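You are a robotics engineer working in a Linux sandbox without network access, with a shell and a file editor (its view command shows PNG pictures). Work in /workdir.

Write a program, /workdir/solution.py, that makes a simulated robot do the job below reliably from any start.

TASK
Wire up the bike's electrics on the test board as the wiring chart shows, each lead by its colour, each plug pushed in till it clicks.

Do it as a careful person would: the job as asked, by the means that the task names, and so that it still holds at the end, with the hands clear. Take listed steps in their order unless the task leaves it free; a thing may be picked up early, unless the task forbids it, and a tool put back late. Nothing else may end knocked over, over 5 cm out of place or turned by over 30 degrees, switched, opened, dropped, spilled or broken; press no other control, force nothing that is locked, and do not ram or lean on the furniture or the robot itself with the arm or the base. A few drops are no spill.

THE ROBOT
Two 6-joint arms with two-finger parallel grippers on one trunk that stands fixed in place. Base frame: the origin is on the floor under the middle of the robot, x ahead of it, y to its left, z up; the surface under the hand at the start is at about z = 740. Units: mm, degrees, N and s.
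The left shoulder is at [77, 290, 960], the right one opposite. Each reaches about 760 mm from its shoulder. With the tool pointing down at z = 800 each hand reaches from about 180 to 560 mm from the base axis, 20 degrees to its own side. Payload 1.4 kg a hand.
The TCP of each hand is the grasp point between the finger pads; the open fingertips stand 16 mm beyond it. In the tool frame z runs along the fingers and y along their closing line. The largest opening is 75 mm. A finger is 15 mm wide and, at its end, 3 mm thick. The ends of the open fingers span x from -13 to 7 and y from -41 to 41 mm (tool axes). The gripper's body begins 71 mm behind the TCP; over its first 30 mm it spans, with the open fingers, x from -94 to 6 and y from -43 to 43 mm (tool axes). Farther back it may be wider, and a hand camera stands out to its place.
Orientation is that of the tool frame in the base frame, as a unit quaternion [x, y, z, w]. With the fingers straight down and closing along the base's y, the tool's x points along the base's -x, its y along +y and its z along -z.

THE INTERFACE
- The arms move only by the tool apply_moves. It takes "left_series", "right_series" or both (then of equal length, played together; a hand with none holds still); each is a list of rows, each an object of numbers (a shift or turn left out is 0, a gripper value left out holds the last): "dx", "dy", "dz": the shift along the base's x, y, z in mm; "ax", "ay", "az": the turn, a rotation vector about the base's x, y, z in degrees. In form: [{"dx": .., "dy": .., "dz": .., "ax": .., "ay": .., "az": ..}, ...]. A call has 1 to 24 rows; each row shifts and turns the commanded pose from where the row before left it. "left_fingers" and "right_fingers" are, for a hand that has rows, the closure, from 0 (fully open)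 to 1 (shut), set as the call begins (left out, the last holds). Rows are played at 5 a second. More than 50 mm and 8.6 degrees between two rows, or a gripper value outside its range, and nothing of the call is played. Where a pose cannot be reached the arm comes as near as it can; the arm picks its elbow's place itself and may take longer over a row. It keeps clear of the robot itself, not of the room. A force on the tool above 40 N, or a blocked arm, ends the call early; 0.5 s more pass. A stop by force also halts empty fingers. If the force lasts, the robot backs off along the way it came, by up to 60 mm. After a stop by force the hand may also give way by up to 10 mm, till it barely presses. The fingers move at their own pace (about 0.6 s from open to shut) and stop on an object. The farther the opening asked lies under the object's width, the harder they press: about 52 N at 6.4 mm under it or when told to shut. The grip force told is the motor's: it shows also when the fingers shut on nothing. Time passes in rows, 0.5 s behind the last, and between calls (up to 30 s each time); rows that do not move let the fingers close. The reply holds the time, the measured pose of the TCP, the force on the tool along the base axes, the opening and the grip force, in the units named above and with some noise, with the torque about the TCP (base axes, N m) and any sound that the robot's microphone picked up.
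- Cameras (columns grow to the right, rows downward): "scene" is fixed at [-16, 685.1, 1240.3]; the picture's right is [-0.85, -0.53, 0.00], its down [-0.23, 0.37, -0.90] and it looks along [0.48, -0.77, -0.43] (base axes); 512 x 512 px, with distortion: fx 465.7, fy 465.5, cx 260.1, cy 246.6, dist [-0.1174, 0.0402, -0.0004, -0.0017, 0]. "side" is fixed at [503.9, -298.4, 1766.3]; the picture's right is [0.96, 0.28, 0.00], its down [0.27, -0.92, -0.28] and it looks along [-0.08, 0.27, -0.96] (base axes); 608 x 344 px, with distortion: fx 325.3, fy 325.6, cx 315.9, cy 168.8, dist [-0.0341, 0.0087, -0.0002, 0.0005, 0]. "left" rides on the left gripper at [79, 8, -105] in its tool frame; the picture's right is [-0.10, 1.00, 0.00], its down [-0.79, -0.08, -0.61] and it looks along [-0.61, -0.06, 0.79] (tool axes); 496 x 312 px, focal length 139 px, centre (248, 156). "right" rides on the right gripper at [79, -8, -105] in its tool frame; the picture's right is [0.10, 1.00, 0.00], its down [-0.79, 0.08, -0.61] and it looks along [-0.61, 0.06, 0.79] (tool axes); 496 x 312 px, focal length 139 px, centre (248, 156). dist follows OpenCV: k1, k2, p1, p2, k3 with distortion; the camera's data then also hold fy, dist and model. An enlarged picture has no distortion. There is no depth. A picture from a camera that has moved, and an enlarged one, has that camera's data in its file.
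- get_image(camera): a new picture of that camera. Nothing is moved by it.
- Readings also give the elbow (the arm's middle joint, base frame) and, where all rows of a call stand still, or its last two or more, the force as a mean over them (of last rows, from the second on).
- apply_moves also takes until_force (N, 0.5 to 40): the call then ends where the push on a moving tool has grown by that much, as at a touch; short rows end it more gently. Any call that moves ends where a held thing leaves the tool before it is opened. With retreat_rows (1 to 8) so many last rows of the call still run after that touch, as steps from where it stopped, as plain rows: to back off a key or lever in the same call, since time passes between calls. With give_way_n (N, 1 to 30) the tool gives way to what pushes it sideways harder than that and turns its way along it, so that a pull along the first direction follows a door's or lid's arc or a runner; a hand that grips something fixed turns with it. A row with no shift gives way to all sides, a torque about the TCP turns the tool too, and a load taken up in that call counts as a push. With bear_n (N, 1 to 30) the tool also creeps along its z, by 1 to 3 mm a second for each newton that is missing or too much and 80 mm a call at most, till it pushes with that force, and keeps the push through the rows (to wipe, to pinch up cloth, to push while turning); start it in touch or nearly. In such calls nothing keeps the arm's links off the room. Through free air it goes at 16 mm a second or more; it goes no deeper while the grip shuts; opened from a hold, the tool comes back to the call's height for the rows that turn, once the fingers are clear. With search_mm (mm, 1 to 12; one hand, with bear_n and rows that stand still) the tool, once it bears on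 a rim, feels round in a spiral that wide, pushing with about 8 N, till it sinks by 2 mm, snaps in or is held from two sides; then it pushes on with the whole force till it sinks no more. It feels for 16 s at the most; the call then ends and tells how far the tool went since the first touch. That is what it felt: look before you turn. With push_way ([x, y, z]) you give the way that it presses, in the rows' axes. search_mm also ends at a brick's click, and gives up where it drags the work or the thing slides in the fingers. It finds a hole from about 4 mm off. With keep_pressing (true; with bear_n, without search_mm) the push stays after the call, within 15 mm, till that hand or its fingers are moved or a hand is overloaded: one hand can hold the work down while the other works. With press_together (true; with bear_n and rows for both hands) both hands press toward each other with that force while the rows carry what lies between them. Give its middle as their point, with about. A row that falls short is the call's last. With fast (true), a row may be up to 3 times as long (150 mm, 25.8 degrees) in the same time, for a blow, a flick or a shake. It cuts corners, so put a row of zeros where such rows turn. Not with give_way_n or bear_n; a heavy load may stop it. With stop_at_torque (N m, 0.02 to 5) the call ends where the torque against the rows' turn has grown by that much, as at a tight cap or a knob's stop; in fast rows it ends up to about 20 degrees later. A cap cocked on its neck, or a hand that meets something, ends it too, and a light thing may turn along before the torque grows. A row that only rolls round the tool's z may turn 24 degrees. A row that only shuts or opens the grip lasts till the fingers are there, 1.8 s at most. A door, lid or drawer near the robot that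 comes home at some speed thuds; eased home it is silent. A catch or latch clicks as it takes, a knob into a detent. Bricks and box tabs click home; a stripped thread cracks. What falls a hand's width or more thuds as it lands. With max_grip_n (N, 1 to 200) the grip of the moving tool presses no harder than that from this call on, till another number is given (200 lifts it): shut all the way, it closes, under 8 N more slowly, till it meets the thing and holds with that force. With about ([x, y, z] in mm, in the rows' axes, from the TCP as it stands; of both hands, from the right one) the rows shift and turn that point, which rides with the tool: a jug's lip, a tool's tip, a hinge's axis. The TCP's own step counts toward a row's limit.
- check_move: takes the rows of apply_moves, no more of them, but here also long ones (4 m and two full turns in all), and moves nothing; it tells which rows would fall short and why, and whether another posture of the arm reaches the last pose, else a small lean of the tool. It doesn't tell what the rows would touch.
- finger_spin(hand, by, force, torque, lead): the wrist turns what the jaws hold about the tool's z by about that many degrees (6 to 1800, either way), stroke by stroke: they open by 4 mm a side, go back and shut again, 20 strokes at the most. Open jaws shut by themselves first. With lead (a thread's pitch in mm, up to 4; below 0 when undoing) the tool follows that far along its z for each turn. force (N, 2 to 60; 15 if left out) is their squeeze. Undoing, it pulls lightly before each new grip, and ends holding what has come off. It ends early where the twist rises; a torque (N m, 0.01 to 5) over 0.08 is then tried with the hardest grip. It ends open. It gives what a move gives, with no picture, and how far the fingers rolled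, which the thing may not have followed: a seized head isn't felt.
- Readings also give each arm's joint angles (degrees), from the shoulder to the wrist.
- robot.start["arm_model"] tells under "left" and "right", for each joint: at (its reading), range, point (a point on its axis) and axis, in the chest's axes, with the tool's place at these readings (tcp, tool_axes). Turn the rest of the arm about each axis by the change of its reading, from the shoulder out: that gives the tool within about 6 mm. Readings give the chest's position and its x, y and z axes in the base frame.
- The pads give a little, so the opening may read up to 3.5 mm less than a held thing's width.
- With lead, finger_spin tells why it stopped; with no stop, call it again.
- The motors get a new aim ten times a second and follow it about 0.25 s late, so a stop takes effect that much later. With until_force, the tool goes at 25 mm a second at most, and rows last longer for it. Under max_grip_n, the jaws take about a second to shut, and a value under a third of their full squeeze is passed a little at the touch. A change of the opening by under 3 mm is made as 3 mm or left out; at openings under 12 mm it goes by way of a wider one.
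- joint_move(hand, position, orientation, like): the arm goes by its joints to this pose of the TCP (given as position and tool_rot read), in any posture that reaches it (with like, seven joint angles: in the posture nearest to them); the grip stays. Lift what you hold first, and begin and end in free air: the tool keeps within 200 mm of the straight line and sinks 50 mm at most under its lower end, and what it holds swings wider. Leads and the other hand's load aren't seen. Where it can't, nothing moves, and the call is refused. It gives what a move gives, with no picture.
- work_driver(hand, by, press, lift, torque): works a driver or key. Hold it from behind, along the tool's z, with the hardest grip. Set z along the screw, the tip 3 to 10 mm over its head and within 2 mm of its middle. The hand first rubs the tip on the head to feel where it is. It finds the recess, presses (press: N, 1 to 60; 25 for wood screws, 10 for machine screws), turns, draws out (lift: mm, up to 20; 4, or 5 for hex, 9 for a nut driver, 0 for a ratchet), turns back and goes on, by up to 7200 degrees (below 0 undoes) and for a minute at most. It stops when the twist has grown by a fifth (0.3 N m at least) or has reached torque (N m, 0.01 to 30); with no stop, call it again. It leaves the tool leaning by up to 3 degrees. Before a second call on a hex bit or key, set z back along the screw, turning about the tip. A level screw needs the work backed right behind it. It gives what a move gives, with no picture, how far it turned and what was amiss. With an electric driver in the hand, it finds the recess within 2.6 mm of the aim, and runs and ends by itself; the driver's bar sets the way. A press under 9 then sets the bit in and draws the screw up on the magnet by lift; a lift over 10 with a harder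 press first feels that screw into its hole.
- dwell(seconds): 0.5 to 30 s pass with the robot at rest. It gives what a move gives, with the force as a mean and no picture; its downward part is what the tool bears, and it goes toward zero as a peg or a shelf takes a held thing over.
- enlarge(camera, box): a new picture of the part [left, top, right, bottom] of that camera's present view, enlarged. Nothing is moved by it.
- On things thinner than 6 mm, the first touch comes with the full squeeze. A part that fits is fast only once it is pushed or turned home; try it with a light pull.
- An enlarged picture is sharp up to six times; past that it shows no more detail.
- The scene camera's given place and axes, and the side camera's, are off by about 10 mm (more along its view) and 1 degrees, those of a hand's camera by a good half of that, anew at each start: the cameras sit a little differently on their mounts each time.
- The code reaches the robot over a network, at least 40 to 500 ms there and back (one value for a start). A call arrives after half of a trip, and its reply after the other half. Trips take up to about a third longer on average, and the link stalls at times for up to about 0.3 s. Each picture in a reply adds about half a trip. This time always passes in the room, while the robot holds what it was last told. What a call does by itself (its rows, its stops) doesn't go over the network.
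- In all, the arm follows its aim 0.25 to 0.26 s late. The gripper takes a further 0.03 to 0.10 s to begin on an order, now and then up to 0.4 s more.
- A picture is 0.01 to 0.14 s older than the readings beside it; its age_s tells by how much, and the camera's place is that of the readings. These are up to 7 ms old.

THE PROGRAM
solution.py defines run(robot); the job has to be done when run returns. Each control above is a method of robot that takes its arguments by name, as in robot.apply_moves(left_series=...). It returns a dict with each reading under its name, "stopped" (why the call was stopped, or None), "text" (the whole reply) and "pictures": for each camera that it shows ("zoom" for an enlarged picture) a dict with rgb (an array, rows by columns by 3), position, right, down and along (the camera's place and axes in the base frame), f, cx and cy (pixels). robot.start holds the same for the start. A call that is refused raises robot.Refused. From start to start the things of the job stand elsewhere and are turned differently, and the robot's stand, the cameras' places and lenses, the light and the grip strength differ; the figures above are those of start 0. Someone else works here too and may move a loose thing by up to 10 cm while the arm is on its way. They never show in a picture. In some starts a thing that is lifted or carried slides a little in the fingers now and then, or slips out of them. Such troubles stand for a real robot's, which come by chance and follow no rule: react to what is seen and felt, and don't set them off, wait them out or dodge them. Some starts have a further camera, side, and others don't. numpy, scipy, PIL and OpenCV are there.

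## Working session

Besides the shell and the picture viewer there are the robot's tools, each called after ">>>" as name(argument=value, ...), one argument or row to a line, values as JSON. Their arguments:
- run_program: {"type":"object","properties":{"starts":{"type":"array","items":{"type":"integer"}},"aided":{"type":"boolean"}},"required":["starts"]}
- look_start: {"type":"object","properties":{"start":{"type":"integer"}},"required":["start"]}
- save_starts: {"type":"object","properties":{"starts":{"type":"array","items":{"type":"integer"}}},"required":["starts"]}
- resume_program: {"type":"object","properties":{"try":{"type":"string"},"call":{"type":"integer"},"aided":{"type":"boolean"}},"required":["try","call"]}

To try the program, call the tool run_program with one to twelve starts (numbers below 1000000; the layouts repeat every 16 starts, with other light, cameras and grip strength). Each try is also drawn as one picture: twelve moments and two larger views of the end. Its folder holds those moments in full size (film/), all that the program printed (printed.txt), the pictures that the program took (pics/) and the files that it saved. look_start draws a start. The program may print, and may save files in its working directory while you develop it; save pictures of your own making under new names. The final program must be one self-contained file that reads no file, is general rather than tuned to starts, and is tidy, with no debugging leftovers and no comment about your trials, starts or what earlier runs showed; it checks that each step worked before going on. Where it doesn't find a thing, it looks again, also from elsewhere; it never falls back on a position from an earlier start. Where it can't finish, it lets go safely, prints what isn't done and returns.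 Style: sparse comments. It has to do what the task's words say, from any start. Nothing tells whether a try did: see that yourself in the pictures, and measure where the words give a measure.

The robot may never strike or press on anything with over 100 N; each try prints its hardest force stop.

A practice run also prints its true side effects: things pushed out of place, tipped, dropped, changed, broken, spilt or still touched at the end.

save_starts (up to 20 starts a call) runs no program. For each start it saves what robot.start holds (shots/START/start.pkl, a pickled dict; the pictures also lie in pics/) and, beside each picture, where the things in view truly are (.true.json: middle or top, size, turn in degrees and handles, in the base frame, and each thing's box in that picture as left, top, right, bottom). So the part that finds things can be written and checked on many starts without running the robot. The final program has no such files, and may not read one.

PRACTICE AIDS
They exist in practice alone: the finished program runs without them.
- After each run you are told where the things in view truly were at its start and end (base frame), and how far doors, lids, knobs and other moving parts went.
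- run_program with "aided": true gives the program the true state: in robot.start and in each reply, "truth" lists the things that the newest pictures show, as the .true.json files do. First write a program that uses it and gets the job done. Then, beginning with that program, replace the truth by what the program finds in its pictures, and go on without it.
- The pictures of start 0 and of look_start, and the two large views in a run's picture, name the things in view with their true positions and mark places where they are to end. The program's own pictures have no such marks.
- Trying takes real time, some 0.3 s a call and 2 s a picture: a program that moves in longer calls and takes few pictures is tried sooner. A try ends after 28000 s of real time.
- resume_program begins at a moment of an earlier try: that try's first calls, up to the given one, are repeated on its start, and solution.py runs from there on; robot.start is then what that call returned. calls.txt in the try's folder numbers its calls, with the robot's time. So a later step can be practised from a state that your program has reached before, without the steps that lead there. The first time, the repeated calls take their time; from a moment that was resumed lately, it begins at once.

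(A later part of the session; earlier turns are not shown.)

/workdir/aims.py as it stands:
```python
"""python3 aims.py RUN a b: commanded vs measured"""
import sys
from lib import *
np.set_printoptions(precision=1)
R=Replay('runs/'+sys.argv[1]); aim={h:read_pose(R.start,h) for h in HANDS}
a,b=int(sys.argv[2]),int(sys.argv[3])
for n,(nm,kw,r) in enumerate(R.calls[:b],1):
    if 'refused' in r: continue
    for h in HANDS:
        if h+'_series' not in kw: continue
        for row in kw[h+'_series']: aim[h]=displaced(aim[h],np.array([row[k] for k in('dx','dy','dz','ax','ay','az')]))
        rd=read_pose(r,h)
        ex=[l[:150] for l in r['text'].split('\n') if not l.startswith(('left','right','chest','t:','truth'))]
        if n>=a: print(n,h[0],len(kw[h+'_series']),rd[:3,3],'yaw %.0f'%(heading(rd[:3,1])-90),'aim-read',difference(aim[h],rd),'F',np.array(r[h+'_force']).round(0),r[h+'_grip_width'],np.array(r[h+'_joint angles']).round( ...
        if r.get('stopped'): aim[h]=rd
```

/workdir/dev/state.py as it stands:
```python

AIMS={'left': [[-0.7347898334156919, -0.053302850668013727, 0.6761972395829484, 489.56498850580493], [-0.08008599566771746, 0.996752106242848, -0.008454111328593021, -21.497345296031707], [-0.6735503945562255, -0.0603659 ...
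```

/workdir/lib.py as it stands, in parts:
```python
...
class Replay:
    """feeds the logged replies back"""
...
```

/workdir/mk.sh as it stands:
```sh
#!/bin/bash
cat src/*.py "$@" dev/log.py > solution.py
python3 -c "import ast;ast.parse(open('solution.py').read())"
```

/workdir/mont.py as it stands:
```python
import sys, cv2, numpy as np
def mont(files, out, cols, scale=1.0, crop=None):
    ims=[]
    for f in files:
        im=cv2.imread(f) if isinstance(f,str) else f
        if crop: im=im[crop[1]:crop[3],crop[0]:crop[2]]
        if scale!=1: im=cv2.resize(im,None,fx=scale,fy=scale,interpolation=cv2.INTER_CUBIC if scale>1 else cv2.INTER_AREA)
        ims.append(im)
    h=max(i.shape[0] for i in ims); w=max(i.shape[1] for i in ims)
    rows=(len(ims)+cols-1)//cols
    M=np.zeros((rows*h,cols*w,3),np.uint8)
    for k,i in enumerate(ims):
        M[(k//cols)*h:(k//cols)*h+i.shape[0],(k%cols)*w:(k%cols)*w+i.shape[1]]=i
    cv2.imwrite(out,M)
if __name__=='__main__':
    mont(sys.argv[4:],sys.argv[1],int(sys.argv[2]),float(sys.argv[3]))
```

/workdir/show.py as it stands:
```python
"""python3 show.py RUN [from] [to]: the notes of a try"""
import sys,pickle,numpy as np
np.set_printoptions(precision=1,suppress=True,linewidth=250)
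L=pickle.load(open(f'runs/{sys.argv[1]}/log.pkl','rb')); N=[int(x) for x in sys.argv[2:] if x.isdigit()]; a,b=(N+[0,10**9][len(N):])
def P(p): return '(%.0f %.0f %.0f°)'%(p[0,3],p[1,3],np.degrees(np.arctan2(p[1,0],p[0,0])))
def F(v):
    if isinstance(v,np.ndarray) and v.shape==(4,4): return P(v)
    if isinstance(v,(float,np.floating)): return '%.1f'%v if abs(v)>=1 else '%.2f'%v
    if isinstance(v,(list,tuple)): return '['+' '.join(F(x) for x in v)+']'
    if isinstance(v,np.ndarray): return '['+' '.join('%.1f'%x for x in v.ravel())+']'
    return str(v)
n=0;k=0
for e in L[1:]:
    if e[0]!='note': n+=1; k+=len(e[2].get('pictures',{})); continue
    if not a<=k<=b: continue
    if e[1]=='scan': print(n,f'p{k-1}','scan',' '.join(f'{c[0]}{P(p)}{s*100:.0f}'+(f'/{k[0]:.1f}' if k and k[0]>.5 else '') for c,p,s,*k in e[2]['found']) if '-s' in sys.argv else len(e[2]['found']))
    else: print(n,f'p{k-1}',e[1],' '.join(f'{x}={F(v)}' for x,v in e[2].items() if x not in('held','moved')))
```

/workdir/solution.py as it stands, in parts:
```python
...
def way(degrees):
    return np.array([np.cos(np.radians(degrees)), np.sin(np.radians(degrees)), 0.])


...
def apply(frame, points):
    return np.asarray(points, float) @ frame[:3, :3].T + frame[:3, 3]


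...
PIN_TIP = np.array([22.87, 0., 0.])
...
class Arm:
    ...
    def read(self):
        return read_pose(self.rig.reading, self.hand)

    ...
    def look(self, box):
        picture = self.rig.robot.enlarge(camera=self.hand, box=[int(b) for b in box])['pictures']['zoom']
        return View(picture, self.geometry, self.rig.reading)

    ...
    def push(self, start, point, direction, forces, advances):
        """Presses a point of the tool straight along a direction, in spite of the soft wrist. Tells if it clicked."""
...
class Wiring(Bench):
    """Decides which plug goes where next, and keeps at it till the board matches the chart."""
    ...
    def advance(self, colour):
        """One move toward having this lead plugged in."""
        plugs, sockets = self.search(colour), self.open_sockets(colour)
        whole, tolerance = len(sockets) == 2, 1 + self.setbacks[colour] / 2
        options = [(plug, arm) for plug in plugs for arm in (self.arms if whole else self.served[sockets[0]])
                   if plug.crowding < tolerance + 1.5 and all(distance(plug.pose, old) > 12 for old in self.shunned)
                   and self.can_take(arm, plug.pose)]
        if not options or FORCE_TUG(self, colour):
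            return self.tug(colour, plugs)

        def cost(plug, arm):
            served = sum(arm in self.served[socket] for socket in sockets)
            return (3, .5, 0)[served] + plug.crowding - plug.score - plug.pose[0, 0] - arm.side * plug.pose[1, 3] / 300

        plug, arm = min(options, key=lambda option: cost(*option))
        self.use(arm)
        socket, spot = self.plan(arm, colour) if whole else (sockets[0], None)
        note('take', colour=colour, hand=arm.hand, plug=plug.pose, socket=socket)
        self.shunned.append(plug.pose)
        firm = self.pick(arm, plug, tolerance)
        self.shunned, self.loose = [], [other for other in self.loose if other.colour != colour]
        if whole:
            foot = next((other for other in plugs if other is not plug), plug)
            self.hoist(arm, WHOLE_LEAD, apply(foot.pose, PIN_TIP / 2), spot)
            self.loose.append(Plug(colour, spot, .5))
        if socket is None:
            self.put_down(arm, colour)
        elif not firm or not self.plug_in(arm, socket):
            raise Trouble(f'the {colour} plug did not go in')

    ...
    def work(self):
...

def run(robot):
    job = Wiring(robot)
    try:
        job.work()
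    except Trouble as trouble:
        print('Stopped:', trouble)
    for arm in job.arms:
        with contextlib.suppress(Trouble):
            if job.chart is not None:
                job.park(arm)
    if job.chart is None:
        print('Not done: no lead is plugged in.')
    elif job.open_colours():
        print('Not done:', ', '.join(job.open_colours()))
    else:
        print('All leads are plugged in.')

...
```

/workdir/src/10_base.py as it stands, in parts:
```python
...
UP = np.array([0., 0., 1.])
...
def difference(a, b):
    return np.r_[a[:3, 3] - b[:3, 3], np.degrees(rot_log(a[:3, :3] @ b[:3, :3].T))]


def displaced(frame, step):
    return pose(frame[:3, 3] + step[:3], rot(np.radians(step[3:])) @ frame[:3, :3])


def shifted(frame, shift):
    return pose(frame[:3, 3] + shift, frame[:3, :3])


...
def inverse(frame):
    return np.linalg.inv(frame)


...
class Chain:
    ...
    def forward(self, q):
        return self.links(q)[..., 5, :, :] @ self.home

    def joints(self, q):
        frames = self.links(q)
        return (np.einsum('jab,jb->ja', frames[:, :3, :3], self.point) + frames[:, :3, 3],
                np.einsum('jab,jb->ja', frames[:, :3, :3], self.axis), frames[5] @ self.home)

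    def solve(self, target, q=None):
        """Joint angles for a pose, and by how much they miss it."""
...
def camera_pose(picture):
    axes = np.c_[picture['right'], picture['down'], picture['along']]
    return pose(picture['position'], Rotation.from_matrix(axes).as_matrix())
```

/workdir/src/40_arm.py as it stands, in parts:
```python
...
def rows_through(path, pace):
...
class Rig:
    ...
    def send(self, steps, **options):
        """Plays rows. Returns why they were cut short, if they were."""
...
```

View /workdir/v/a.png

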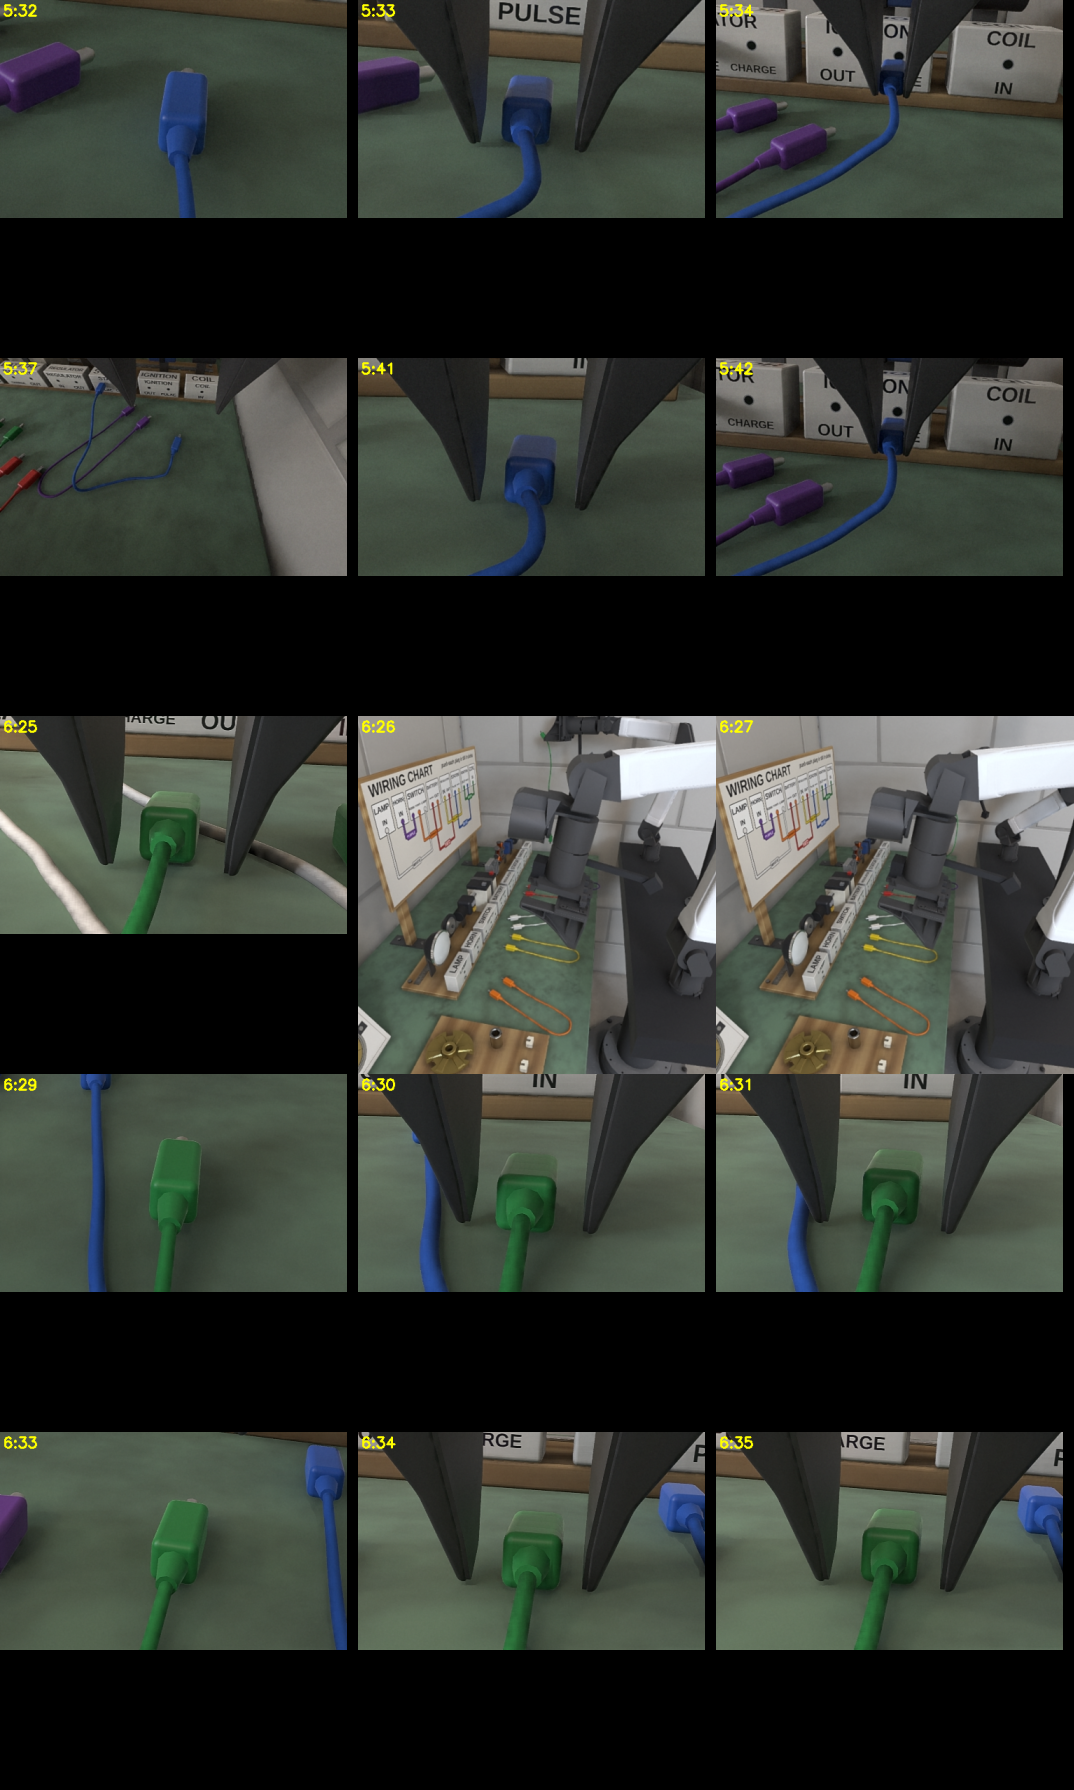

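```bash
cd /workdir && python3 aims.py 017_start5 100 112 -q | cut -c1-260; python3 aims.py 017_start5 168 170 -q| cut -c1-260;  python3 show.py 017_start5 34 42 | grep ' try ' | cut -c1-210; python3 - <<'E'
import pickle
L=pickle.load(open('runs/017_start5/log.pkl','rb'))
c=[e for e in L[1:] if e[0]!='note']
print(c[169][2]['text'][:1500]); print(c[169][1])
E
```

```text
100 r 3 [ 488.6 -288.5  789. ] yaw 2 aim-read [ 0.5 -1.6 -1.5 -0.1  0.5  0.1] F [-2. -1.  1.] 12.0 [  2.  29.   0. 122.  -7.  90.  -1.] 
101 r 2 [ 490.2 -289.   787.9] yaw 2 aim-read [ 0.4 -2.8 -1.9 -0.1  0.3  0.1] F [-2.  1.  0.] 12.0 [  2.  29.   0. 120.  -6.  90.  -1.] 
102 r 2 [ 490.2 -290.6  787.9] yaw 2 aim-read [ 0.2 -2.3 -2.3 -0.2  0.   0. ] F [-1.  1.  1.] 12.0 [  1.  29.   0. 120.  -6.  90.  -1.] 
103 r 2 [ 492.7 -290.5  787. ] yaw 2 aim-read [ 1.1 -2.  -1.7 -0.2 -0.2  0. ] F [-3.  0.  1.] 12.0 [  1.  30.   0. 120.  -6.  90.  -1.] 
104 r 2 [ 496.  -290.1  786.9] yaw 2 aim-read [ 1.7 -2.  -0.9 -0.2 -0.1  0. ] F [-2. -0.  2.] 12.0 [  1.  30.   0. 119.  -6.  90.  -1.] 
105 r 2 [ 500.5 -290.   788.9] yaw 2 aim-read [ 0.8 -2.1 -2.2 -0.2  0.1  0. ] F [-3.  0.  1.] 12.0 [  1.  31.   0. 118.  -5.  90.  -1.] 
106 r 2 [ 501.4 -290.3  786.7] yaw 2 aim-read [ 2.1 -2.  -1.1 -0.2  0.1  0. ] F [-2. -0. -0.] 12.0 [  1.  31.   0. 118.  -5.  90.  -1.] 
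107 r 8 [ 507.8 -290.6  789.5] yaw 2 aim-read [ 56.1  -1.4  42.4   0.  -13.6  -0.2] F [-10.  -0.   1.] 12.0 [  1.  32.   0. 115.  -2.  90.  -1.] 
108 r 20 [ 507.4 -288.9  790.9] yaw 2 aim-read [ 0.4 -1.7 -1.4  0.1 -0.6  0.1] F [4. 1. 1.] 12.0 [  2.  32.   0. 114.  -1.  90.  -1.] 
109 r 20 [ 508.  -288.7  793.3] yaw 2 aim-read [ 3.4 -0.2 -2.4  0.2 -3.3 -0.1] F [-1. -1. -4.] 12.0 [  2.  33.   0. 110.   6.  90.  -1.] stops so far: 1, the hardest at 40 N stopped in row 9 (right hand): the force on the tool passed its limit at 40 N (the rea
110 r 20 [ 509.2 -288.9  795.7] yaw 2 aim-read [ 2.8  0.2 -2.4  0.3 -3.6  0.1] F [ 2. -0. -3.] 12.0 [  2.  35.   0. 105.  12.  90.  -1.] stops so far: 2, the hardest at 40 N stopped in row 8 (right hand): the force on the tool passed its limit at 40 N (the rea
111 r 4 [ 496.4 -290.9  789.5] yaw 2 aim-read [-7.3  0.8  0.   0.   2.   0.2] F [ 3.  0. -1.] 12.0 [  1.  30.   0. 121.  -9.  90.  -1.] stops so far: 2, the hardest at 40 N
112 r 2 [ 488.4 -290.5  788.6] yaw 2 aim-read [-5.7  1.1  0.9  0.   2.   0.4] F [ 1.  0. -2.] 12.0 [  1.  29.   0. 121.  -6.  90.  -1.] stops so far: 2, the hardest at 40 N
168 r 7 [ 392.3 -307.7  773.2] yaw -12 aim-read [-16.7  -1.3  -8.9   1.1   4.2   0. ] F [-1. -0.  1.] 24.7 [  0.  19.   0. 140.  -8.  96.  11.] stops so far: 11, the hardest at 40 N
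170 r 3 [ 393.2 -309.   756.3] yaw -13 aim-read [-15.   -1.7 -18.9   1.2   3.8  -0.7] F [-0. -0.  1.] 24.7 [  0.  23.   0. 140. -12.  96.  11.] stops so far: 12, the hardest at 40 N stopped in row 3 (right hand): the force on the tool passed its limit at 40 N 
110 p34 try socket=12 aim=[0 0] trace=[[-8.4 -0.3 -0.7] [-5.1 0.0 -0.6] [-0.6 0.1 1.3] [0.3 -0.2 -1.0] [6.6 -0.4 1.2] [6.1 1.2 2.2] [6.1 1.4 2.2] [6.6 1.1 2.2]] clicked=False stopped=stopped in row 8 (right han
121 p34 try socket=12 aim=[0 2] trace=[[-5.1 -0.1 7.4] [-5.1 0.1 1.8] [-1.2 -0.2 1.9] [0.7 0.2 2.8] [7.1 -0.3 3.8] [6.4 0.2 2.3] [6.5 -0.3 2.1] [6.6 0.4 1.9]] clicked=False stopped=stopped in row 8 (right hand)
130 p34 try socket=12 aim=[0 -2] trace=[[-8.7 -0.0 0.1] [-5.3 0.0 -3.2] [-0.2 0.1 -0.5] [0.7 0.0 -2.2] [3.5 0.1 -3.7] [-8.9 0.3 -5.3]] clicked=False stopped=stopped in row 10 (right hand): the arm was blocked; 
139 p34 try socket=12 aim=[2 0] trace=[[-10.3 2.0 -0.4] [-5.0 2.2 -0.6] [-3.1 1.7 -1.5] [3.1 2.5 1.5] [6.2 2.0 0.2] [-5.3 2.1 -12.0]] clicked=False stopped=stopped in row 7 (right hand): the force on the tool p
148 p34 try socket=12 aim=[-2 0] trace=[[-6.4 -2.5 3.3] [-6.8 -2.1 -1.1] [0.5 -1.9 0.9] [1.9 -1.7 -0.2] [6.0 -1.9 -0.4] [-4.2 -2.1 -8.3]] clicked=False stopped=stopped in row 8 (right hand): the force on the to
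158 p34 try socket=12 aim=[0 4] trace=[[-8.4 0.1 6.5] [-4.8 -0.7 4.4] [-1.6 1.6 4.5] [2.1 0.1 3.5] [6.1 0.1 6.5] [6.8 0.9 7.9] [6.1 0.7 14.9] [23.5 0.0 19.2]] clicked=False stopped=stopped in row 8 (right hand)
t: 257.6
left_position: [284.6, 364.1, 997.1]
left_tool_rot: [0.035, 0.994, 0.015, 0.107]
left_force: [-0.2, -1.1, 0.1]
left_wrist_torque: [0.0, 0.02, 0.01]
left_grip_width: 74.9
left_gripper_force: 0.0
left_joint angles: [-13.9, -10.5, 0.0, 109.3, 68.9, 88.3, -17.8]
left_elbow: [33.1, 292.9, 1219.8]
right_position: [393.2, -309.0, 756.3]
right_tool_rot: [0.108, 0.96, -0.029, 0.257]
right_force: [-0.4, -0.1, 1.4]
right_wrist_torque: [-0.02, 0.06, -0.04]
right_grip_width: 24.7
right_gripper_force: 0.0
right_joint angles: [0.2, 23.0, 0.0, 139.8, -12.1, 96.5, 11.3]
right_elbow: [183.0, -300.1, 1203.0]
right joints allow a turn about the tool's z of: [110.0, -130.0]
chest position: [-0.1, -0.0, 959.9]
chest axes: [[1.0, 0.0, 0.0], [0.0, 1.0, 0.0], [0.0, 0.0, 1.0]]
stops so far: 12, the hardest at 40 N
stopped in row 3 (right hand): the force on the tool passed its limit at 40 N (the readings are from after the stop); the commanded pose is now the measured one
{'right_series': [{'dx': 1.3046654839379812, 'dy': -0.8853612524913785, 'dz': -13.450031780003656, 'ax': 0.008218823734530858, 'ay': -0.005717006606307622, 'az': -0.635998339904038}, {'dx': 1.3046654839379812, 'dy': -0.8853612524913785, 'dz': -13.450031780003656, 'ax': 0.008218823734530858, 'ay': -0.005717006606307622, 'az': -0.635998339904038}, {'dx': 0.0, 'dy': 0.0, 'dz': 0.0, 'ax': 0.0, 'ay': 0.0, 'az': 0.0}]}
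```

```bash
cd /workdir && python3 aims.py 017_start6 70 79 -q | cut -c1-230; python3 aims.py 017_start6 104 114 -q| cut -c1-230;  python3 show.py 017_start6 34 45 | grep ' try ' | cut -c1-210; python3 aims.py 017_start8 126 143 -q | cut -c1-230
```

```text
70 r 3 [ 391.  -424.   766.4] yaw -18 aim-read [-0.8  0.2 -1.6  0.1 -0.  -0.2] F [0. 0. 0.] 25.2 [-22.  23.   0. 138. -13.  87.  -3.] 
71 r 2 [ 390.1 -424.5  763.8] yaw -18 aim-read [-0.7  1.  -0.6  0.1 -0.1 -0.2] F [1. 0. 0.] 25.2 [-22.  23.   0. 138. -14.  87.  -3.] 
72 r 8 [ 391.3 -424.2  748.6] yaw -18 aim-read [-1.5  1.3 -8.4  0.  -0.1 -0.1] F [-7.  3. 13.] 24.8 [-22.  27.   0. 138. -18.  87.  -2.] 
74 r 3 [ 388.4 -423.3  759. ] yaw -18 aim-read [ 1.  -0.2  4.2 -0.2 -0.6  0.1] F [ 1.  1. -3.] 25.2 [-22.  24.   0. 138. -14.  87.  -2.] 
75 r 2 [ 389.6 -423.2  767.5] yaw -17 aim-read [-2.9  0.4  1.5 -0.3  0.2  0.3] F [ 2. -1. -1.] 25.2 [-22.  22.   0. 139. -14.  86.  -4.] 
76 r 2 [ 385.8 -422.3  765.4] yaw -16 aim-read [-3.   0.1  0.9 -0.3  0.3 -0.1] F [ 2. -0.  1.] 25.2 [-22.  22.   0. 139. -14.  86.  -4.] 
77 r 9 [ 385.4 -422.8  748.7] yaw -16 aim-read [-2.4  0.2 -7.1 -0.2  0.6 -0.4] F [-4.  3. 10.] 24.8 [-22.  26.   0. 140. -19.  86.  -4.] 
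79 r 4 [ 387.5 -422.6  749. ] yaw -16 aim-read [-4.5  0.  -7.4 -0.   1.  -0.4] F [ 1. -0. -1.] 11.9 [-22.  26.   0. 140. -19.  86.  -4.] stops so far: 1, the hardest at 40 N stopped in row 1 (right hand): the force on the tool pas
105 r 3 [ 490.8 -344.3  781.1] yaw -2 aim-read [ 1.5  0.1 -1.2  0.3 -0.2 -0.3] F [-3.  0. -0.] 11.9 [ -7.  32.   0. 117.  -2.  87.  -4.] stops so far: 1, the hardest at 40 N
106 r 2 [ 492.9 -343.7  779.8] yaw -3 aim-read [ 1.9 -0.4 -1.   0.3 -0.3 -0.1] F [-3.  0.  1.] 11.9 [ -7.  32.   0. 116.  -2.  87.  -3.] stops so far: 1, the hardest at 40 N
107 r 2 [ 497.5 -343.8  779.6] yaw -3 aim-read [ 1.2 -0.8 -0.6  0.2 -0.5  0.1] F [-4.  0.  0.] 11.9 [ -7.  33.   0. 115.  -1.  87.  -3.] stops so far: 1, the hardest at 40 N
108 r 2 [ 498.6 -344.   779.9] yaw -3 aim-read [ 2.4 -1.  -0.5  0.2 -0.4  0.3] F [-1. -0.  1.] 11.9 [ -7.  33.   0. 115.  -2.  87.  -3.] stops so far: 1, the hardest at 40 N
109 r 2 [ 502.3 -344.2  780.4] yaw -2 aim-read [ 3.  -1.  -0.8  0.1 -0.5  0.1] F [-4. -1. -0.] 11.9 [ -7.  34.   0. 114.  -0.  86.  -3.] stops so far: 1, the hardest at 40 N
110 r 2 [ 503.2 -344.5  780.5] yaw -2 aim-read [ 5.7 -0.7 -1.2 -0.1 -1.   0.1] F [-6.  0.  3.] 11.9 [ -7.  34.   0. 113.   0.  86.  -3.] stops so far: 1, the hardest at 40 N
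111 r 8 [ 509.2 -343.6  782.1] yaw -2 aim-read [ 61.5  -0.5  42.9  -0.6 -14.3   1.1] F [-14.   0.   1.] 11.9 [ -7.  35.   0. 111.   2.  86.  -3.] stops so far: 1, the hardest at 40 N
112 r 20 [ 508.4 -343.1  783.9] yaw -3 aim-read [ 0.8 -0.5 -1.8  0.4 -1.2  0.3] F [ 2. -1.  4.] 11.9 [ -6.  35.   0. 110.   4.  87.  -3.] stops so far: 1, the hardest at 40 N
113 r 3 [ 495.7 -343.5  780.4] yaw -2 aim-read [-3.4 -0.7  1.5  0.6  0.1  0.1] F [ 2. -1. -1.] 11.9 [ -6.  33.   0. 116.  -2.  87.  -3.] stops so far: 1, the hardest at 40 N
114 r 2 [ 491.1 -342.4  780.9] yaw -2 aim-read [-1.3 -2.5  2.6  0.4 -0.4  0. ] F [ 3.  1. -2.] 11.9 [ -7.  32.   0. 116.  -1.  86.  -3.] stops so far: 1, the hardest at 40 N
112 p38 try socket=11 aim=[0 0] trace=[[-6.8 0.3 -0.5] [-5.7 0.1 -0.0] [-2.1 0.1 0.2] [-1.1 -0.3 0.0] [4.8 0.7 1.4] [4.0 1.0 2.3]] clicked=False stopped=None
121 p38 try socket=11 aim=[0 2] trace=[[-6.4 1.1 7.0] [-5.1 -0.6 0.5] [-1.9 -0.6 2.1] [-1.5 0.2 2.2] [4.8 1.1 3.7] [3.1 -0.0 5.2]] clicked=False stopped=None
130 p38 try socket=11 aim=[0 -2] trace=[[-10.5 1.2 -3.9] [-2.0 -1.9 -0.5] [-2.1 0.1 -2.2] [-1.0 0.0 -4.0] [2.0 0.9 -1.9] [-5.7 1.4 1.7]] clicked=False stopped=stopped in row 11 (right hand): the arm was blocked
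139 p38 try socket=11 aim=[2 0] trace=[[-6.4 2.9 3.4] [-6.0 0.6 -2.5] [0.3 1.1 1.9] [0.7 1.8 0.2] [5.5 2.7 -0.8] [-3.8 2.7 -6.6]] clicked=False stopped=stopped in row 8 (right hand): the force on the tool passe
148 p38 try socket=11 aim=[-2 0] trace=[[-7.7 -2.8 3.1] [-5.5 -2.4 -0.6] [-0.1 -2.4 0.6] [1.0 -2.8 0.2] [5.8 -0.9 0.3] [-2.9 -1.4 -4.8]] clicked=False stopped=stopped in row 7 (right hand): the force on the too
159 p38 try socket=11 aim=[0 4] trace=[[-6.5 -0.6 7.3] [-4.6 0.2 3.5] [-0.6 -0.6 3.5] [2.0 0.0 4.5] [7.1 0.8 6.3] [15.7 1.8 14.4] [16.2 1.6 13.9] [17.1 1.1 14.0]] clicked=False stopped=stopped in row 7 (right h
126 l 11 [394.7 229.7 799.6] yaw 8 aim-read [-24.1   2.1 -25.1  -0.2   2.2   5. ] F [1. 0. 2.] 24.8 [ 16.  14.   0. 139.  -6. 104.  20.] 
128 l 3 [393.6 231.2 771.9] yaw 8 aim-read [-23.2   1.1 -24.4  -0.2   2.1   5.2] F [ 0. -1.  0.] 24.8 [ 16.  20.   0. 141. -14. 104.  20.] 
129 l 9 [393.6 232.8 753.5] yaw 8 aim-read [-22.1   0.7 -30.   -0.4   2.5   5.3] F [-6. -0. 14.] 24.5 [ 16.  24.   0. 142. -20. 104.  19.] 
131 l 4 [395.4 231.8 754.1] yaw 8 aim-read [-23.9   1.7 -30.6  -0.4   3.    5.3] F [-1. -0.  1.] 11.9 [ 16.  24.   0. 142. -20. 104.  19.] stops so far: 1, the hardest at 40 N stopped in row 1 (left hand): the force on the tool pa
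132 l 4 [395.6 232.  754.1] yaw 8 aim-read [-0.2 -0.2  0.   0.1  0.   0. ] F [-0. -0.  1.] 24.8 [ 16.  24.   0. 142. -20. 104.  19.] stops so far: 1, the hardest at 40 N
133 l 5 [382.6 231.8 800.8] yaw 7 aim-read [ 2.6 -1.4  3.2 -0.  -0.7  0.2] F [ 2.  0. -3.] 24.8 [ 16.  12.   0. 143.  -7. 104.  20.] stops so far: 1, the hardest at 40 N
134 l 6 [327.2 256.6 929.2] yaw -1 aim-read [ 4.  -0.7  1.5 -0.1 -0.2 -0.3] F [-3. -1. -2.] 74.5 [  8.   6.   0. 110.  60.  90.   7.] stops so far: 1, the hardest at 40 N
136 l 9 [333.  -53.  931.5] yaw -1 aim-read [ 0.5 -1.3  0.6  0.3 -0.2  0.2] F [-7.  9. -4.] 74.5 [49. 46.  0. 51. 79. 92. 48.] stops so far: 1, the hardest at 40 N
138 l 12 [382.1 277.2 803. ] yaw 4 aim-read [-0.6  1.4 -3.9 -0.   0.1 -0.3] F [-1. -1.  2.] 24.5 [  6.   9.   0. 146. -10.  96.   8.] stops so far: 1, the hardest at 40 N
140 l 3 [380.7 277.1 774.3] yaw 4 aim-read [ 0.7  1.3 -2.2 -0.1 -0.1 -0.2] F [-0. -0.  1.] 24.5 [  6.  16.   0. 147. -18.  96.   8.] stops so far: 1, the hardest at 40 N
141 l 2 [380.7 278.8 770.4] yaw 4 aim-read [ 1.4  1.  -0.6 -0.1 -0.5 -0.4] F [-1. -2.  1.] 24.5 [  6.  17.   0. 147. -19.  96.   8.] stops so far: 1, the hardest at 40 N
142 l 2 [382.3 278.9 771.1] yaw 4 aim-read [ 0.5  0.5  0.4  0.1 -0.1 -0.4] F [ 1. -1.  1.] 24.5 [  6.  17.   0. 148. -20.  95.   8.] stops so far: 1, the hardest at 40 N
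143 l 8 [380.8 278.6 754.6] yaw 4 aim-read [ 1.3  0.3 -6.2  0.1 -0.2 -0.3] F [0. 0. 0.] 24.5 [  6.  21.   0. 148. -24.  96.   8.] stops so far: 2, the hardest at 40 N stopped in row 7 (left hand): the force on the tool passed its 
```

```bash
cd /workdir && cat lib.py state.py grab.py; ls dev; ls runs | tr '\n' ' '
```

```text
import glob as _g
exec(''.join(open(f).read() for f in sorted(_g.glob('/workdir/src/*.py'))))
import pickle,json
from mont import mont
np.set_printoptions(precision=2,suppress=True,linewidth=220)
def load_survey(s):
    L=pickle.load(open(f'/workdir/surv/{s}.pkl','rb')); st=L[0][2]
    G={h:Geometry(st,h) for h in HANDS}; V=[]
    for k,h,r in L[1:]:
        if k=='move': last=r
        else:
            v=View(list(r['pictures'].values())[0],G[h],last); v.tag=k; v.h=h; V.append(v)
    return G,V
def calib_survey(s):
    G,V=load_survey(s); W=World([G[h] for h in HANDS]); ok=[]
    for v in V:
        if v.tag=='chart':
            v.tips=find_tips(v)
            if v.tips is not None: W.views.append(v)
    for h in HANDS:
        B=[v for v in V if v.tag=='board' and v.h==h]; ok.append(match_row(B)); W.views+=B
    W.fit()
    for v in V:
        if v.tag in('cal','tips','top'):
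            v.update(); W.sight(v); W.fit()
    for v in V: v.update()
    return W,V,ok
def up(v): return np.ascontiguousarray(v[::-1,::-1,::-1])
def quick_survey(s):
    G,V=load_survey(s); W=World([G[h] for h in HANDS]); W.board,E=pickle.load(open(f'/workdir/surv/cal{s}.pkl','rb'))
    for g,e in zip(W.geometries,E): g.errors=e
    for v in V: v.update()
    for h in HANDS:
        wh=[]
        for v in V:
            if v.h==h and v.tag=='board':
                for side in(9,-9):
                    p=v.project(W.sockets()+[0,side,0]); wh+=list(sample(v.rgb,p[inside(p,5)]))
        G[h].white=np.median(wh,0)
    return W,V
def truth(s):
    T={}
    for c in('scene','side','left','right'):
        for t in json.load(open(f'/workdir/shots/{s}/pics/000_{c}.true.json'))['things']:
            if 'plug' in t['name']: T[(t['name'].split()[0],*t['centre'])]=t['yaw']+90
    return T
def draw_plug(im,v,plug,k=1,col=(0,255,255)):
    pts,n,r=outline(v,plug); px,off=rim_distance(v,plug,pts,n,r)
    for p in px+n*off[:,None]: cv2.circle(im,tuple((p*k).astype(int)),0 if k<3 else 1,col,-1)
    a,b=v.project(apply(plug,[[12.5,0,0],[22.5,0,0]]))*k; cv2.line(im,tuple(a.astype(int)),tuple(b.astype(int)),(255,0,255),1)
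class Replay:
    """feeds the logged replies back"""
    class Refused(Exception): pass
    class End(BaseException): pass
    def __init__(s,d,stop=None):
        s.d=d; s.log=pickle.load(open(d+'/log.pkl','rb')); s.calls=[e for e in s.log[1:] if e[0]!='note']
        s.files=[f for f in sorted(_g.glob(d+'/pics/*.png'),key=lambda f:int(f.split('/')[-1].split('_')[0])) if '/000_' not in f]; s.k=0; s.n=0; s.stop=stop
        s.start=s.log[0][2]
        for c,p in s.start['pictures'].items(): p['rgb']=cv2.imread(f'{d}/pics/000_{c}.png')[...,::-1].copy()
    def __getattr__(s,name):
        def call(**kw):
            if s.n>=len(s.calls) or s.n==s.stop: raise Replay.End()
            nm,k,r=s.calls[s.n]
            if nm!=name: print('replay diverged at',s.n,nm,name); raise Replay.End()
            s.n+=1
            if 'refused' in r: raise Replay.Refused(r['refused'])
            r=dict(r); r['pictures']={c:dict(p) for c,p in r['pictures'].items()}
            for c,p in r['pictures'].items(): p['rgb']=cv2.imread(s.files[s.k])[...,::-1].copy(); s.k+=1
            return r
        return call
def note(*a,**k): pass
"""python3 state.py run call -> dev/state.py with the aims at that call"""
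import sys
from lib import *
R=Replay('runs/'+sys.argv[1]); aim={h:read_pose(R.start,h) for h in HANDS}
for n,(nm,kw,r) in enumerate(R.calls[:int(sys.argv[2])]):
    for h in HANDS:
        for row in kw.get(h+'_series',[]): aim[h]=displaced(aim[h],np.array([row[k] for k in('dx','dy','dz','ax','ay','az')]))
        if r.get('stopped') and h+'_series' in kw: aim[h]=read_pose(r,h)
open('dev/state.py','w').write(f'\nAIMS={ {h:a.tolist() for h,a in aim.items()} }\n')
"""replays a try with its own solution.py and keeps the locals at each note"""
import sys,pickle,copy,types
import lib, numpy as np
def grab(run,kinds,names):
    src=open(f'runs/{run}/solution.py').read(); src=src[:src.index('import pickle as _pickle')]
    R=lib.Replay('runs/'+run); out=[]
    def snap(v):
        if type(v).__name__=='View':
            w=lib.View.__new__(lib.View); w.__dict__.update(v.__dict__); w.shades=None
            g=lib.Geometry.__new__(lib.Geometry); g.__dict__.update(v.geometry.__dict__); g.chain=None; w.geometry=g
            return w
        if isinstance(v,tuple): return tuple(v)
        return copy.copy(v)
    def note(kind,**data):
        if kind in kinds:
            L=sys._getframe(1).f_locals
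            d={k:snap(L[k]) for k in names if k in L}; d.update(kind=kind,run=run,call=R.n,pic=R.k-1,truth=next((c[2]['truth'] for c in R.calls[:R.n][::-1] if c[2].get('pictures') and 'truth' in c[2]),None),data={k:snap(v) for k,v in data.items()})
            me=L.get('self')
            if me is not None and hasattr(me,'world'): d['board']=me.world.board.copy()
            out.append(d)
    ns={'note':note}; exec(src,ns)
    try: ns['run'](R)
    except lib.Replay.End: print(run,'ended at',R.n,'of',len(R.calls))
    return out
if __name__=='__main__':
    out=[]
    for run in sys.argv[2:]: out+=grab(run,('touch','close','sight','scan'),('view','above','plug','toe','colour','grasp','attempt','held','socket'))
    pickle.dump(out,open(sys.argv[1],'wb')); print(len(out))
e1.py
e2.py
e3.py
e4.py
e5.py
e6.py
e7.py
e8.py
log.py
state.py
survey.py
002_start0 003_start0 003_start1 004_start0 004_start5 005_start0 005_start1 005_start10 005_start11 005_start2 005_start3 005_start4 005_start5 005_start6 005_start7 005_start8 005_start9 006_start12 006_start13 006_start14 006_start15 007_start0 008_start0 009_start0 010_start2 010_start4 011_start2 011_start4 012_start2 013_start2 014_start4 015_start1 015_start3 015_start4 015_start5 015_start6 015_start8 016_start1 016_start2 016_start4 016_start6 017_start1 017_start11 017_start2 017_start4 017_start5 017_start6 017_start8 017_start9 
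```

```bash
cd /workdir && cat > state2.py <<'E'
"""python3 state2.py RUN:CALL ... -> dev/state.py: what the job knows at these calls, keyed by the robot's time"""
import sys,pickle,base64,zlib
import lib, numpy as np
S={}
for spec in sys.argv[1:]:
    run,call=spec.split(':')
    src=open(f'runs/{run}/solution.py').read(); dev=src[src.index('def run(robot):'):]; src=src[:src.index('import pickle as _pickle')]
    R=lib.Replay('runs/'+run,int(call)); ns={}
    def note(kind,**d):
        if 'HOOK' in ns: ns['HOOK'](kind,d)
    ns['note']=note; ns['ROBOT']=R; ns['FORCE_TUG']=lambda *a:False; exec(src,ns)
    job=ns['Wiring'](R)
    try: job.work()
    except lib.Replay.End: pass
    st={k:v for k,v in R.start.items() if k not in('pictures','truth','text')}
    st['pictures']={h:{**R.start['pictures'][h],'rgb':np.ones((1,1,3))} for h in lib.HANDS}
    S[round(R.calls[int(call)-1][2].get('t',0),1)]=dict(start=st,errors=[a.geometry.errors for a in job.arms],white=[a.geometry.white for a in job.arms],aim=[a.aim for a in job.arms],board=job.world.board,held=job.held,chart=job.chart,filled=job.filled,wall=job.rig.wall,parked=[a in job.parked for a in job.arms],name=spec)
    print(spec,R.n,list(S)[-1])
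open('dev/state.py','w').write(f'''
import pickle as _p, base64 as _b, zlib as _z
STATES=_p.loads(_z.decompress(_b.b64decode({base64.b64encode(zlib.compress(pickle.dumps(S)))!r})))
def restore(robot):
    s=STATES[min(STATES,key=lambda t:abs(t-robot.start['t']))]; now=robot.start; robot.start=s['start']
    job=Wiring(robot); robot.start=job.rig.reading=now
    for a,e,w,m,p in zip(job.arms,s['errors'],s['white'],s['aim'],s['parked']):
        a.geometry.errors,a.geometry.white,a.aim=e,w,m
        if p: job.parked.add(a)
    job.world.board,job.held,job.chart,job.filled,job.rig.wall=s['board'],s['held'],s['chart'],s['filled'],s['wall']
    return job
''')
E
python3 state2.py 017_start5:106 017_start6:110 017_start9:62; python3 aims.py 017_start9 58 66 | cut -c1-150; sed -n 105,112p runs/017_start5/calls.txt | cut -c1-150
cat > dev/x1.py <<'E'

def run(robot):
    job=restore(robot); arm=job.arms[1]
    pin,ahead=apply(job.held,PIN_TIP),way(job.world.facing); start=arm.aim
    box=[124,40,372,196]
    arm.look(box); last=0
    for F in (5,10,14,18,22,26,30):
        forces=np.linspace(last,F,4)[1:]; last=F
        c=arm.push(start,pin,ahead,forces,.4*forces+np.minimum(forces,2.5))
        r=job.rig.reading
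        print(F,c,r['right_position'],r['right_force'],r['right_wrist_torque'],str(r['stopped'])[:60])
        arm.look(box)
        if r['stopped']: break
E
./mk.sh dev/state.py dev/x1.py
```

```text
017_start5:106 106 153.9
017_start6:110 110 139.4
017_start9:62 62 85.5
58 r 3 [ 493.3 -242.2  790. ] yaw -2 aim-read [-0.7  1.5 -0.5  0.1  0.3  0.1] F [-4.  0.  2.] 11.8  
59 r 2 [ 493.4 -240.7  790. ] yaw -2 aim-read [-0.5  1.5 -1.   0.   0.2 -0. ] F [-2.  1.  0.] 11.8  
60 r 2 [ 496.4 -240.6  789.5] yaw -2 aim-read [ 0.3  1.5 -1.  -0.1  0.  -0.1] F [-2. -0.  1.] 11.8  
61 r 2 [ 501.1 -240.2  790. ] yaw -2 aim-read [-0.7  1.1 -1.4 -0.2 -0.1 -0.2] F [ 1.  0. -1.] 11.8  
62 r 2 [ 502.3 -240.8  789.2] yaw -2 aim-read [ 0.2  1.3 -1.  -0.3 -0.1 -0.2] F [-2.  0.  1.] 11.8  
63 r 2 [ 503.4 -240.   789.1] yaw -2 aim-read [ 2.9  0.7 -0.4 -0.3 -0.6 -0.3] F [-3. -0.  2.] 11.8  
64 r 8 [ 510.1 -240.8  791.5] yaw -2 aim-read [ 55.2   4.7  43.5   1.4 -13.9  -1. ] F [-9. -1.  1.] 11.8  
65 r 20 [ 513.  -240.6  790.3] yaw -2 aim-read [-2.9 -0.2  1.2 -0.5 -0.4 -0.3] F [5. 2. 0.] 11.8  heard: snap
66 r 4 [ 513.  -240.3  790.2] yaw -2 aim-read [-2.9 -0.5  1.3 -0.6 -0.4 -0.3] F [-0.  1.  0.] 24.7  
105 152.8 s apply_moves
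106 153.9 s apply_moves
107 156.2 s apply_moves
108 161.0 s apply_moves
109 163.5 s apply_moves
110 165.8 s apply_moves
111 167.3 s apply_moves
112 168.4 s apply_moves
```

>>> resume_program(
  try="017_start5",
  call=106,
  aided=true,
)

```text
start 5: the program ran to its end; ended at 161 s after 7 calls; force stops 0; side effects: loom blue lead a is still touched; picture: runs/018_start5/film.png
truly, at the start (base frame, mm): white lead middle [336.0, 169.0, 742.0]; white plug middle [449.0, 155.0, 746.0], turned -110.0 degrees; white plug middle [432.0, 110.0, 746.0], turned -110.0 degrees; purple lead middle [395.0, -161.0, 742.0]; purple plug middle [498.0, -206.0, 746.0], turned -125.0 degrees; purple plug middle [470.0, -245.0, 746.0], turned -125.0 degrees; orange lead middle [384.0, 396.0, 742.0]; orange plug middle [497.0, 385.0, 746.0], turned -108.0 degrees; orange plug middle [482.0, 339.0, 746.0], turned -108.0 degrees; red lead middle [252.0, -29.0, 741.0]; red plug middle [364.0, -45.0, 746.0], turned -110.0 degrees; red plug middle [348.0, -90.0, 746.0], turned -110.0 degrees; yellow lead middle [336.0, 240.0, 742.0]; yellow plug middle [448.0, 258.0, 746.0], turned -93.0 degrees; yellow plug middle [446.0, 210.0, 746.0], turned -93.0 degrees; blue lead middle [349.0, -338.0, 742.0]
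truly, at the end (base frame, mm): white lead middle [336.0, 169.0, 742.0]; white plug middle [449.0, 155.0, 746.0], turned -110.0 degrees; white plug middle [432.0, 110.0, 746.0], turned -110.0 degrees; purple lead middle [395.0, -161.0, 742.0]; purple plug middle [498.0, -206.0, 746.0], turned -125.0 degrees; purple plug middle [470.0, -245.0, 746.0], turned -125.0 degrees; orange lead middle [384.0, 396.0, 742.0]; orange plug middle [497.0, 385.0, 746.0], turned -108.0 degrees; orange plug middle [482.0, 339.0, 746.0], turned -108.0 degrees; red lead middle [252.0, -29.0, 741.0]; red plug middle [364.0, -45.0, 746.0], turned -110.0 degrees; red plug middle [348.0, -90.0, 746.0], turned -110.0 degrees; yellow lead middle [336.0, 240.0, 742.0]; yellow plug middle [448.0, 258.0, 746.0], turned -93.0 degrees; yellow plug middle [446.0, 210.0, 746.0], turned -93.0 degrees; blue lead middle [432.0, -218.0, 769.0]
5 False [504.7, -290.2, 788.5] [-5.9, -0.3, -0.8] [0.02, -0.04, -0.06] None
10 False [507.8, -290.9, 789.3] [-10.3, 0.7, -0.5] [-0.05, 0.08, -0.03] None
14 False [506.5, -290.3, 788.9] [0.5, 0.4, -0.8] [0.01, -0.02, 0.0] stopped in row 5 (right hand): the arm was blocked; the comm
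```

```bash
cd /workdir && ls runs/018_start5/pics; cat > t37.py <<'E'
from lib import *
import sys
d='runs/'+sys.argv[1]
L=pickle.load(open(d+'/log.pkl','rb'))
fs=[f for f in sorted(_g.glob(d+'/pics/*.png')) if '/000_' not in f] if 0 else sorted(__import__('glob').glob(d+'/pics/*zoom*.png'))
P=[e[2]['pictures']['zoom'] for e in L[1:] if e[0]=='enlarge']
fs=fs[-len(P):]
ims=[cv2.imread(f) for f in fs]
mont([i[::-1,::-1] for i in ims],'v/a.png',2,1)
g=[cv2.cvtColor(i,cv2.COLOR_BGR2GRAY) for i in ims]
p0=cv2.goodFeaturesToTrack(g[0],400,.01,5)
c0=camera_pose(P[0]); f=P[0]['f']; cc=np.array([P[0]['cx'],P[0]['cy']])
rays=np.c_[(p0[:,0]+.5-cc)/f,np.ones(len(p0))]@c0[:3,:3].T
X=c0[:3,3]+rays*((541.5-c0[0,3])/rays[:,:1])
for k in range(1,len(P)):
    p1,st,err=cv2.calcOpticalFlowPyrLK(g[0],g[k],p0,None,winSize=(15,15),maxLevel=3)
    ok=(st[:,0]>0)&(X[:,2]>760)&(X[:,2]<805)&(np.abs(X[:,1]-c0[1,3])>25)
    ck=camera_pose(P[k])
    def res(x):
        c=displaced(c0,x); l=apply(inverse(c),X[ok]); return (l[:,:2]/l[:,2:]*f+cc-p1[ok,0]-.5).ravel()
    r=least_squares(res,difference(ck,c0),loss='soft_l1',f_scale=.3)
    print(k,ok.sum(),'read',difference(ck,c0),'true',r.x,'rms',np.median(np.abs(r.fun)), np.sqrt(np.diag(np.linalg.inv(r.jac.T@r.jac)))*.2)
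E
python3 t37.py 018_start5
```

```text
130_zoom.json
130_zoom.png
132_zoom.json
132_zoom.png
135_zoom.json
135_zoom.png
137_zoom.json
137_zoom.png
1 111 read [ 4.2  -0.1   3.1  -0.08  0.59  0.12] true [ 2.79  0.16  2.35 -0.06  0.61  0.04] rms 0.12899989695539205 [0.1  0.12 0.32 0.01 0.11 0.03]
2 111 read [ 7.3  -0.6   4.9  -0.09  0.89  0.11] true [ 4.35  0.48  2.26 -0.12  0.55 -0.01] rms 0.1792927089577745 [0.11 0.13 0.37 0.01 0.13 0.03]
3 111 read [ 7.1  -0.2   6.3  -0.14  1.92  0.17] true [ 5.47  0.84  3.43 -0.16  0.95 -0.09] rms 0.2339685629226551 [0.13 0.15 0.4  0.01 0.14 0.04]
```

View /workdir/v/a.png

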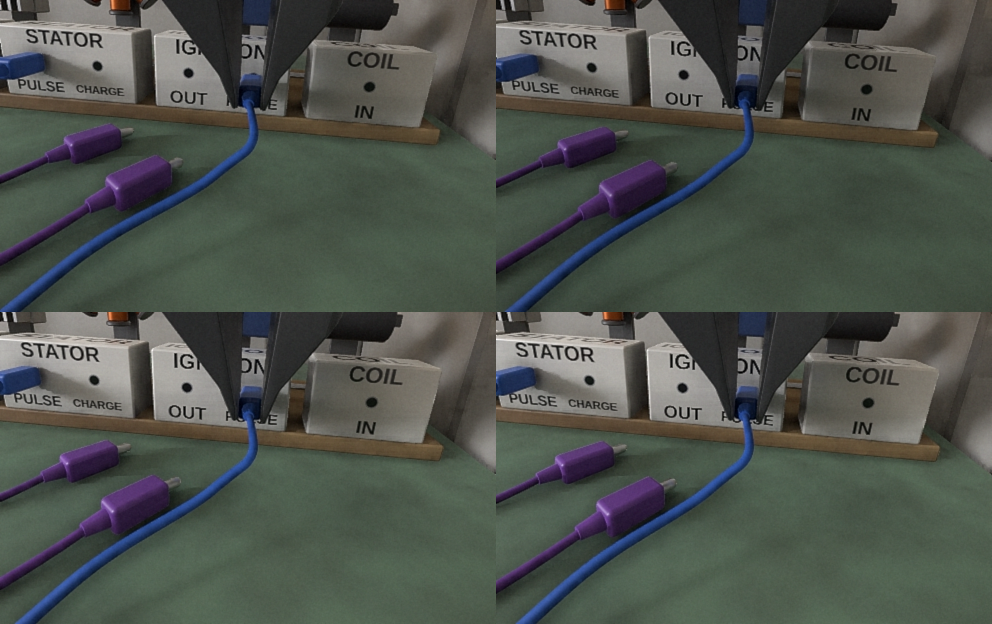

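```bash
cd /workdir && cat > dev/x1.py <<'E'

def push2(self, start, point, direction, loads, advances):
    path = []
    left = np.cross(UP, direction)
    for (force, pitch, yaw), advance in zip(loads, advances):
        base = shifted(start, advance * direction + LIFT * force * UP)
        q, _ = self.chain.solve(base, self.q)
        points, axes, now = self.chain.joints(q)
        torque = np.cross(axes, apply(now, point) - points) @ direction * force / 1000 + axes @ (pitch * left + yaw * UP)
        path.append(self.chain.forward(q + torque / self.STIFFNESS) @ inverse(now) @ base)
    rows = rows_through([self.aim] + path, 49) + [np.zeros(6)]
    assert len(rows) <= 24, len(rows)
    self.rig.send({self: rows})
    return 'snap' in self.rig.heard
LIFT=0.
def run(robot):
    job=restore(robot); arm=job.arms[1]
    pin,ahead=apply(job.held,PIN_TIP),way(job.world.facing); start=arm.aim
    forces=np.array([1,2,4,6,8,10]); arm.push(start,pin,ahead,forces,.4*forces+np.minimum(forces,2.5)); load=10
    for F in (20,23,26,29,32):
        up=[(f,0,0) for f in np.linspace(load,F,7)[1:]]; down=[(f,0,0) for f in np.linspace(F,0,8)[1:]]
        wig=[(F,.7*a,.45*b) for a,b in ((0,0),(.5,0),(1,0),(.5,.8),(-.5,.8),(-1,0),(-.5,-.8),(.5,-.8),(0,0))]
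        loads=np.array(up+wig+down)
        c=push2(arm,arm.read,pin,ahead,loads,.4*(loads[:,0]-load)+2); load=0
        r=job.rig.reading
        print(F,c,r['right_position'],r['right_force'],r['right_wrist_torque'],str(r['stopped'])[:60])
        if c: break
E
./mk.sh dev/state.py dev/x1.py
```

```text
(no output)
```

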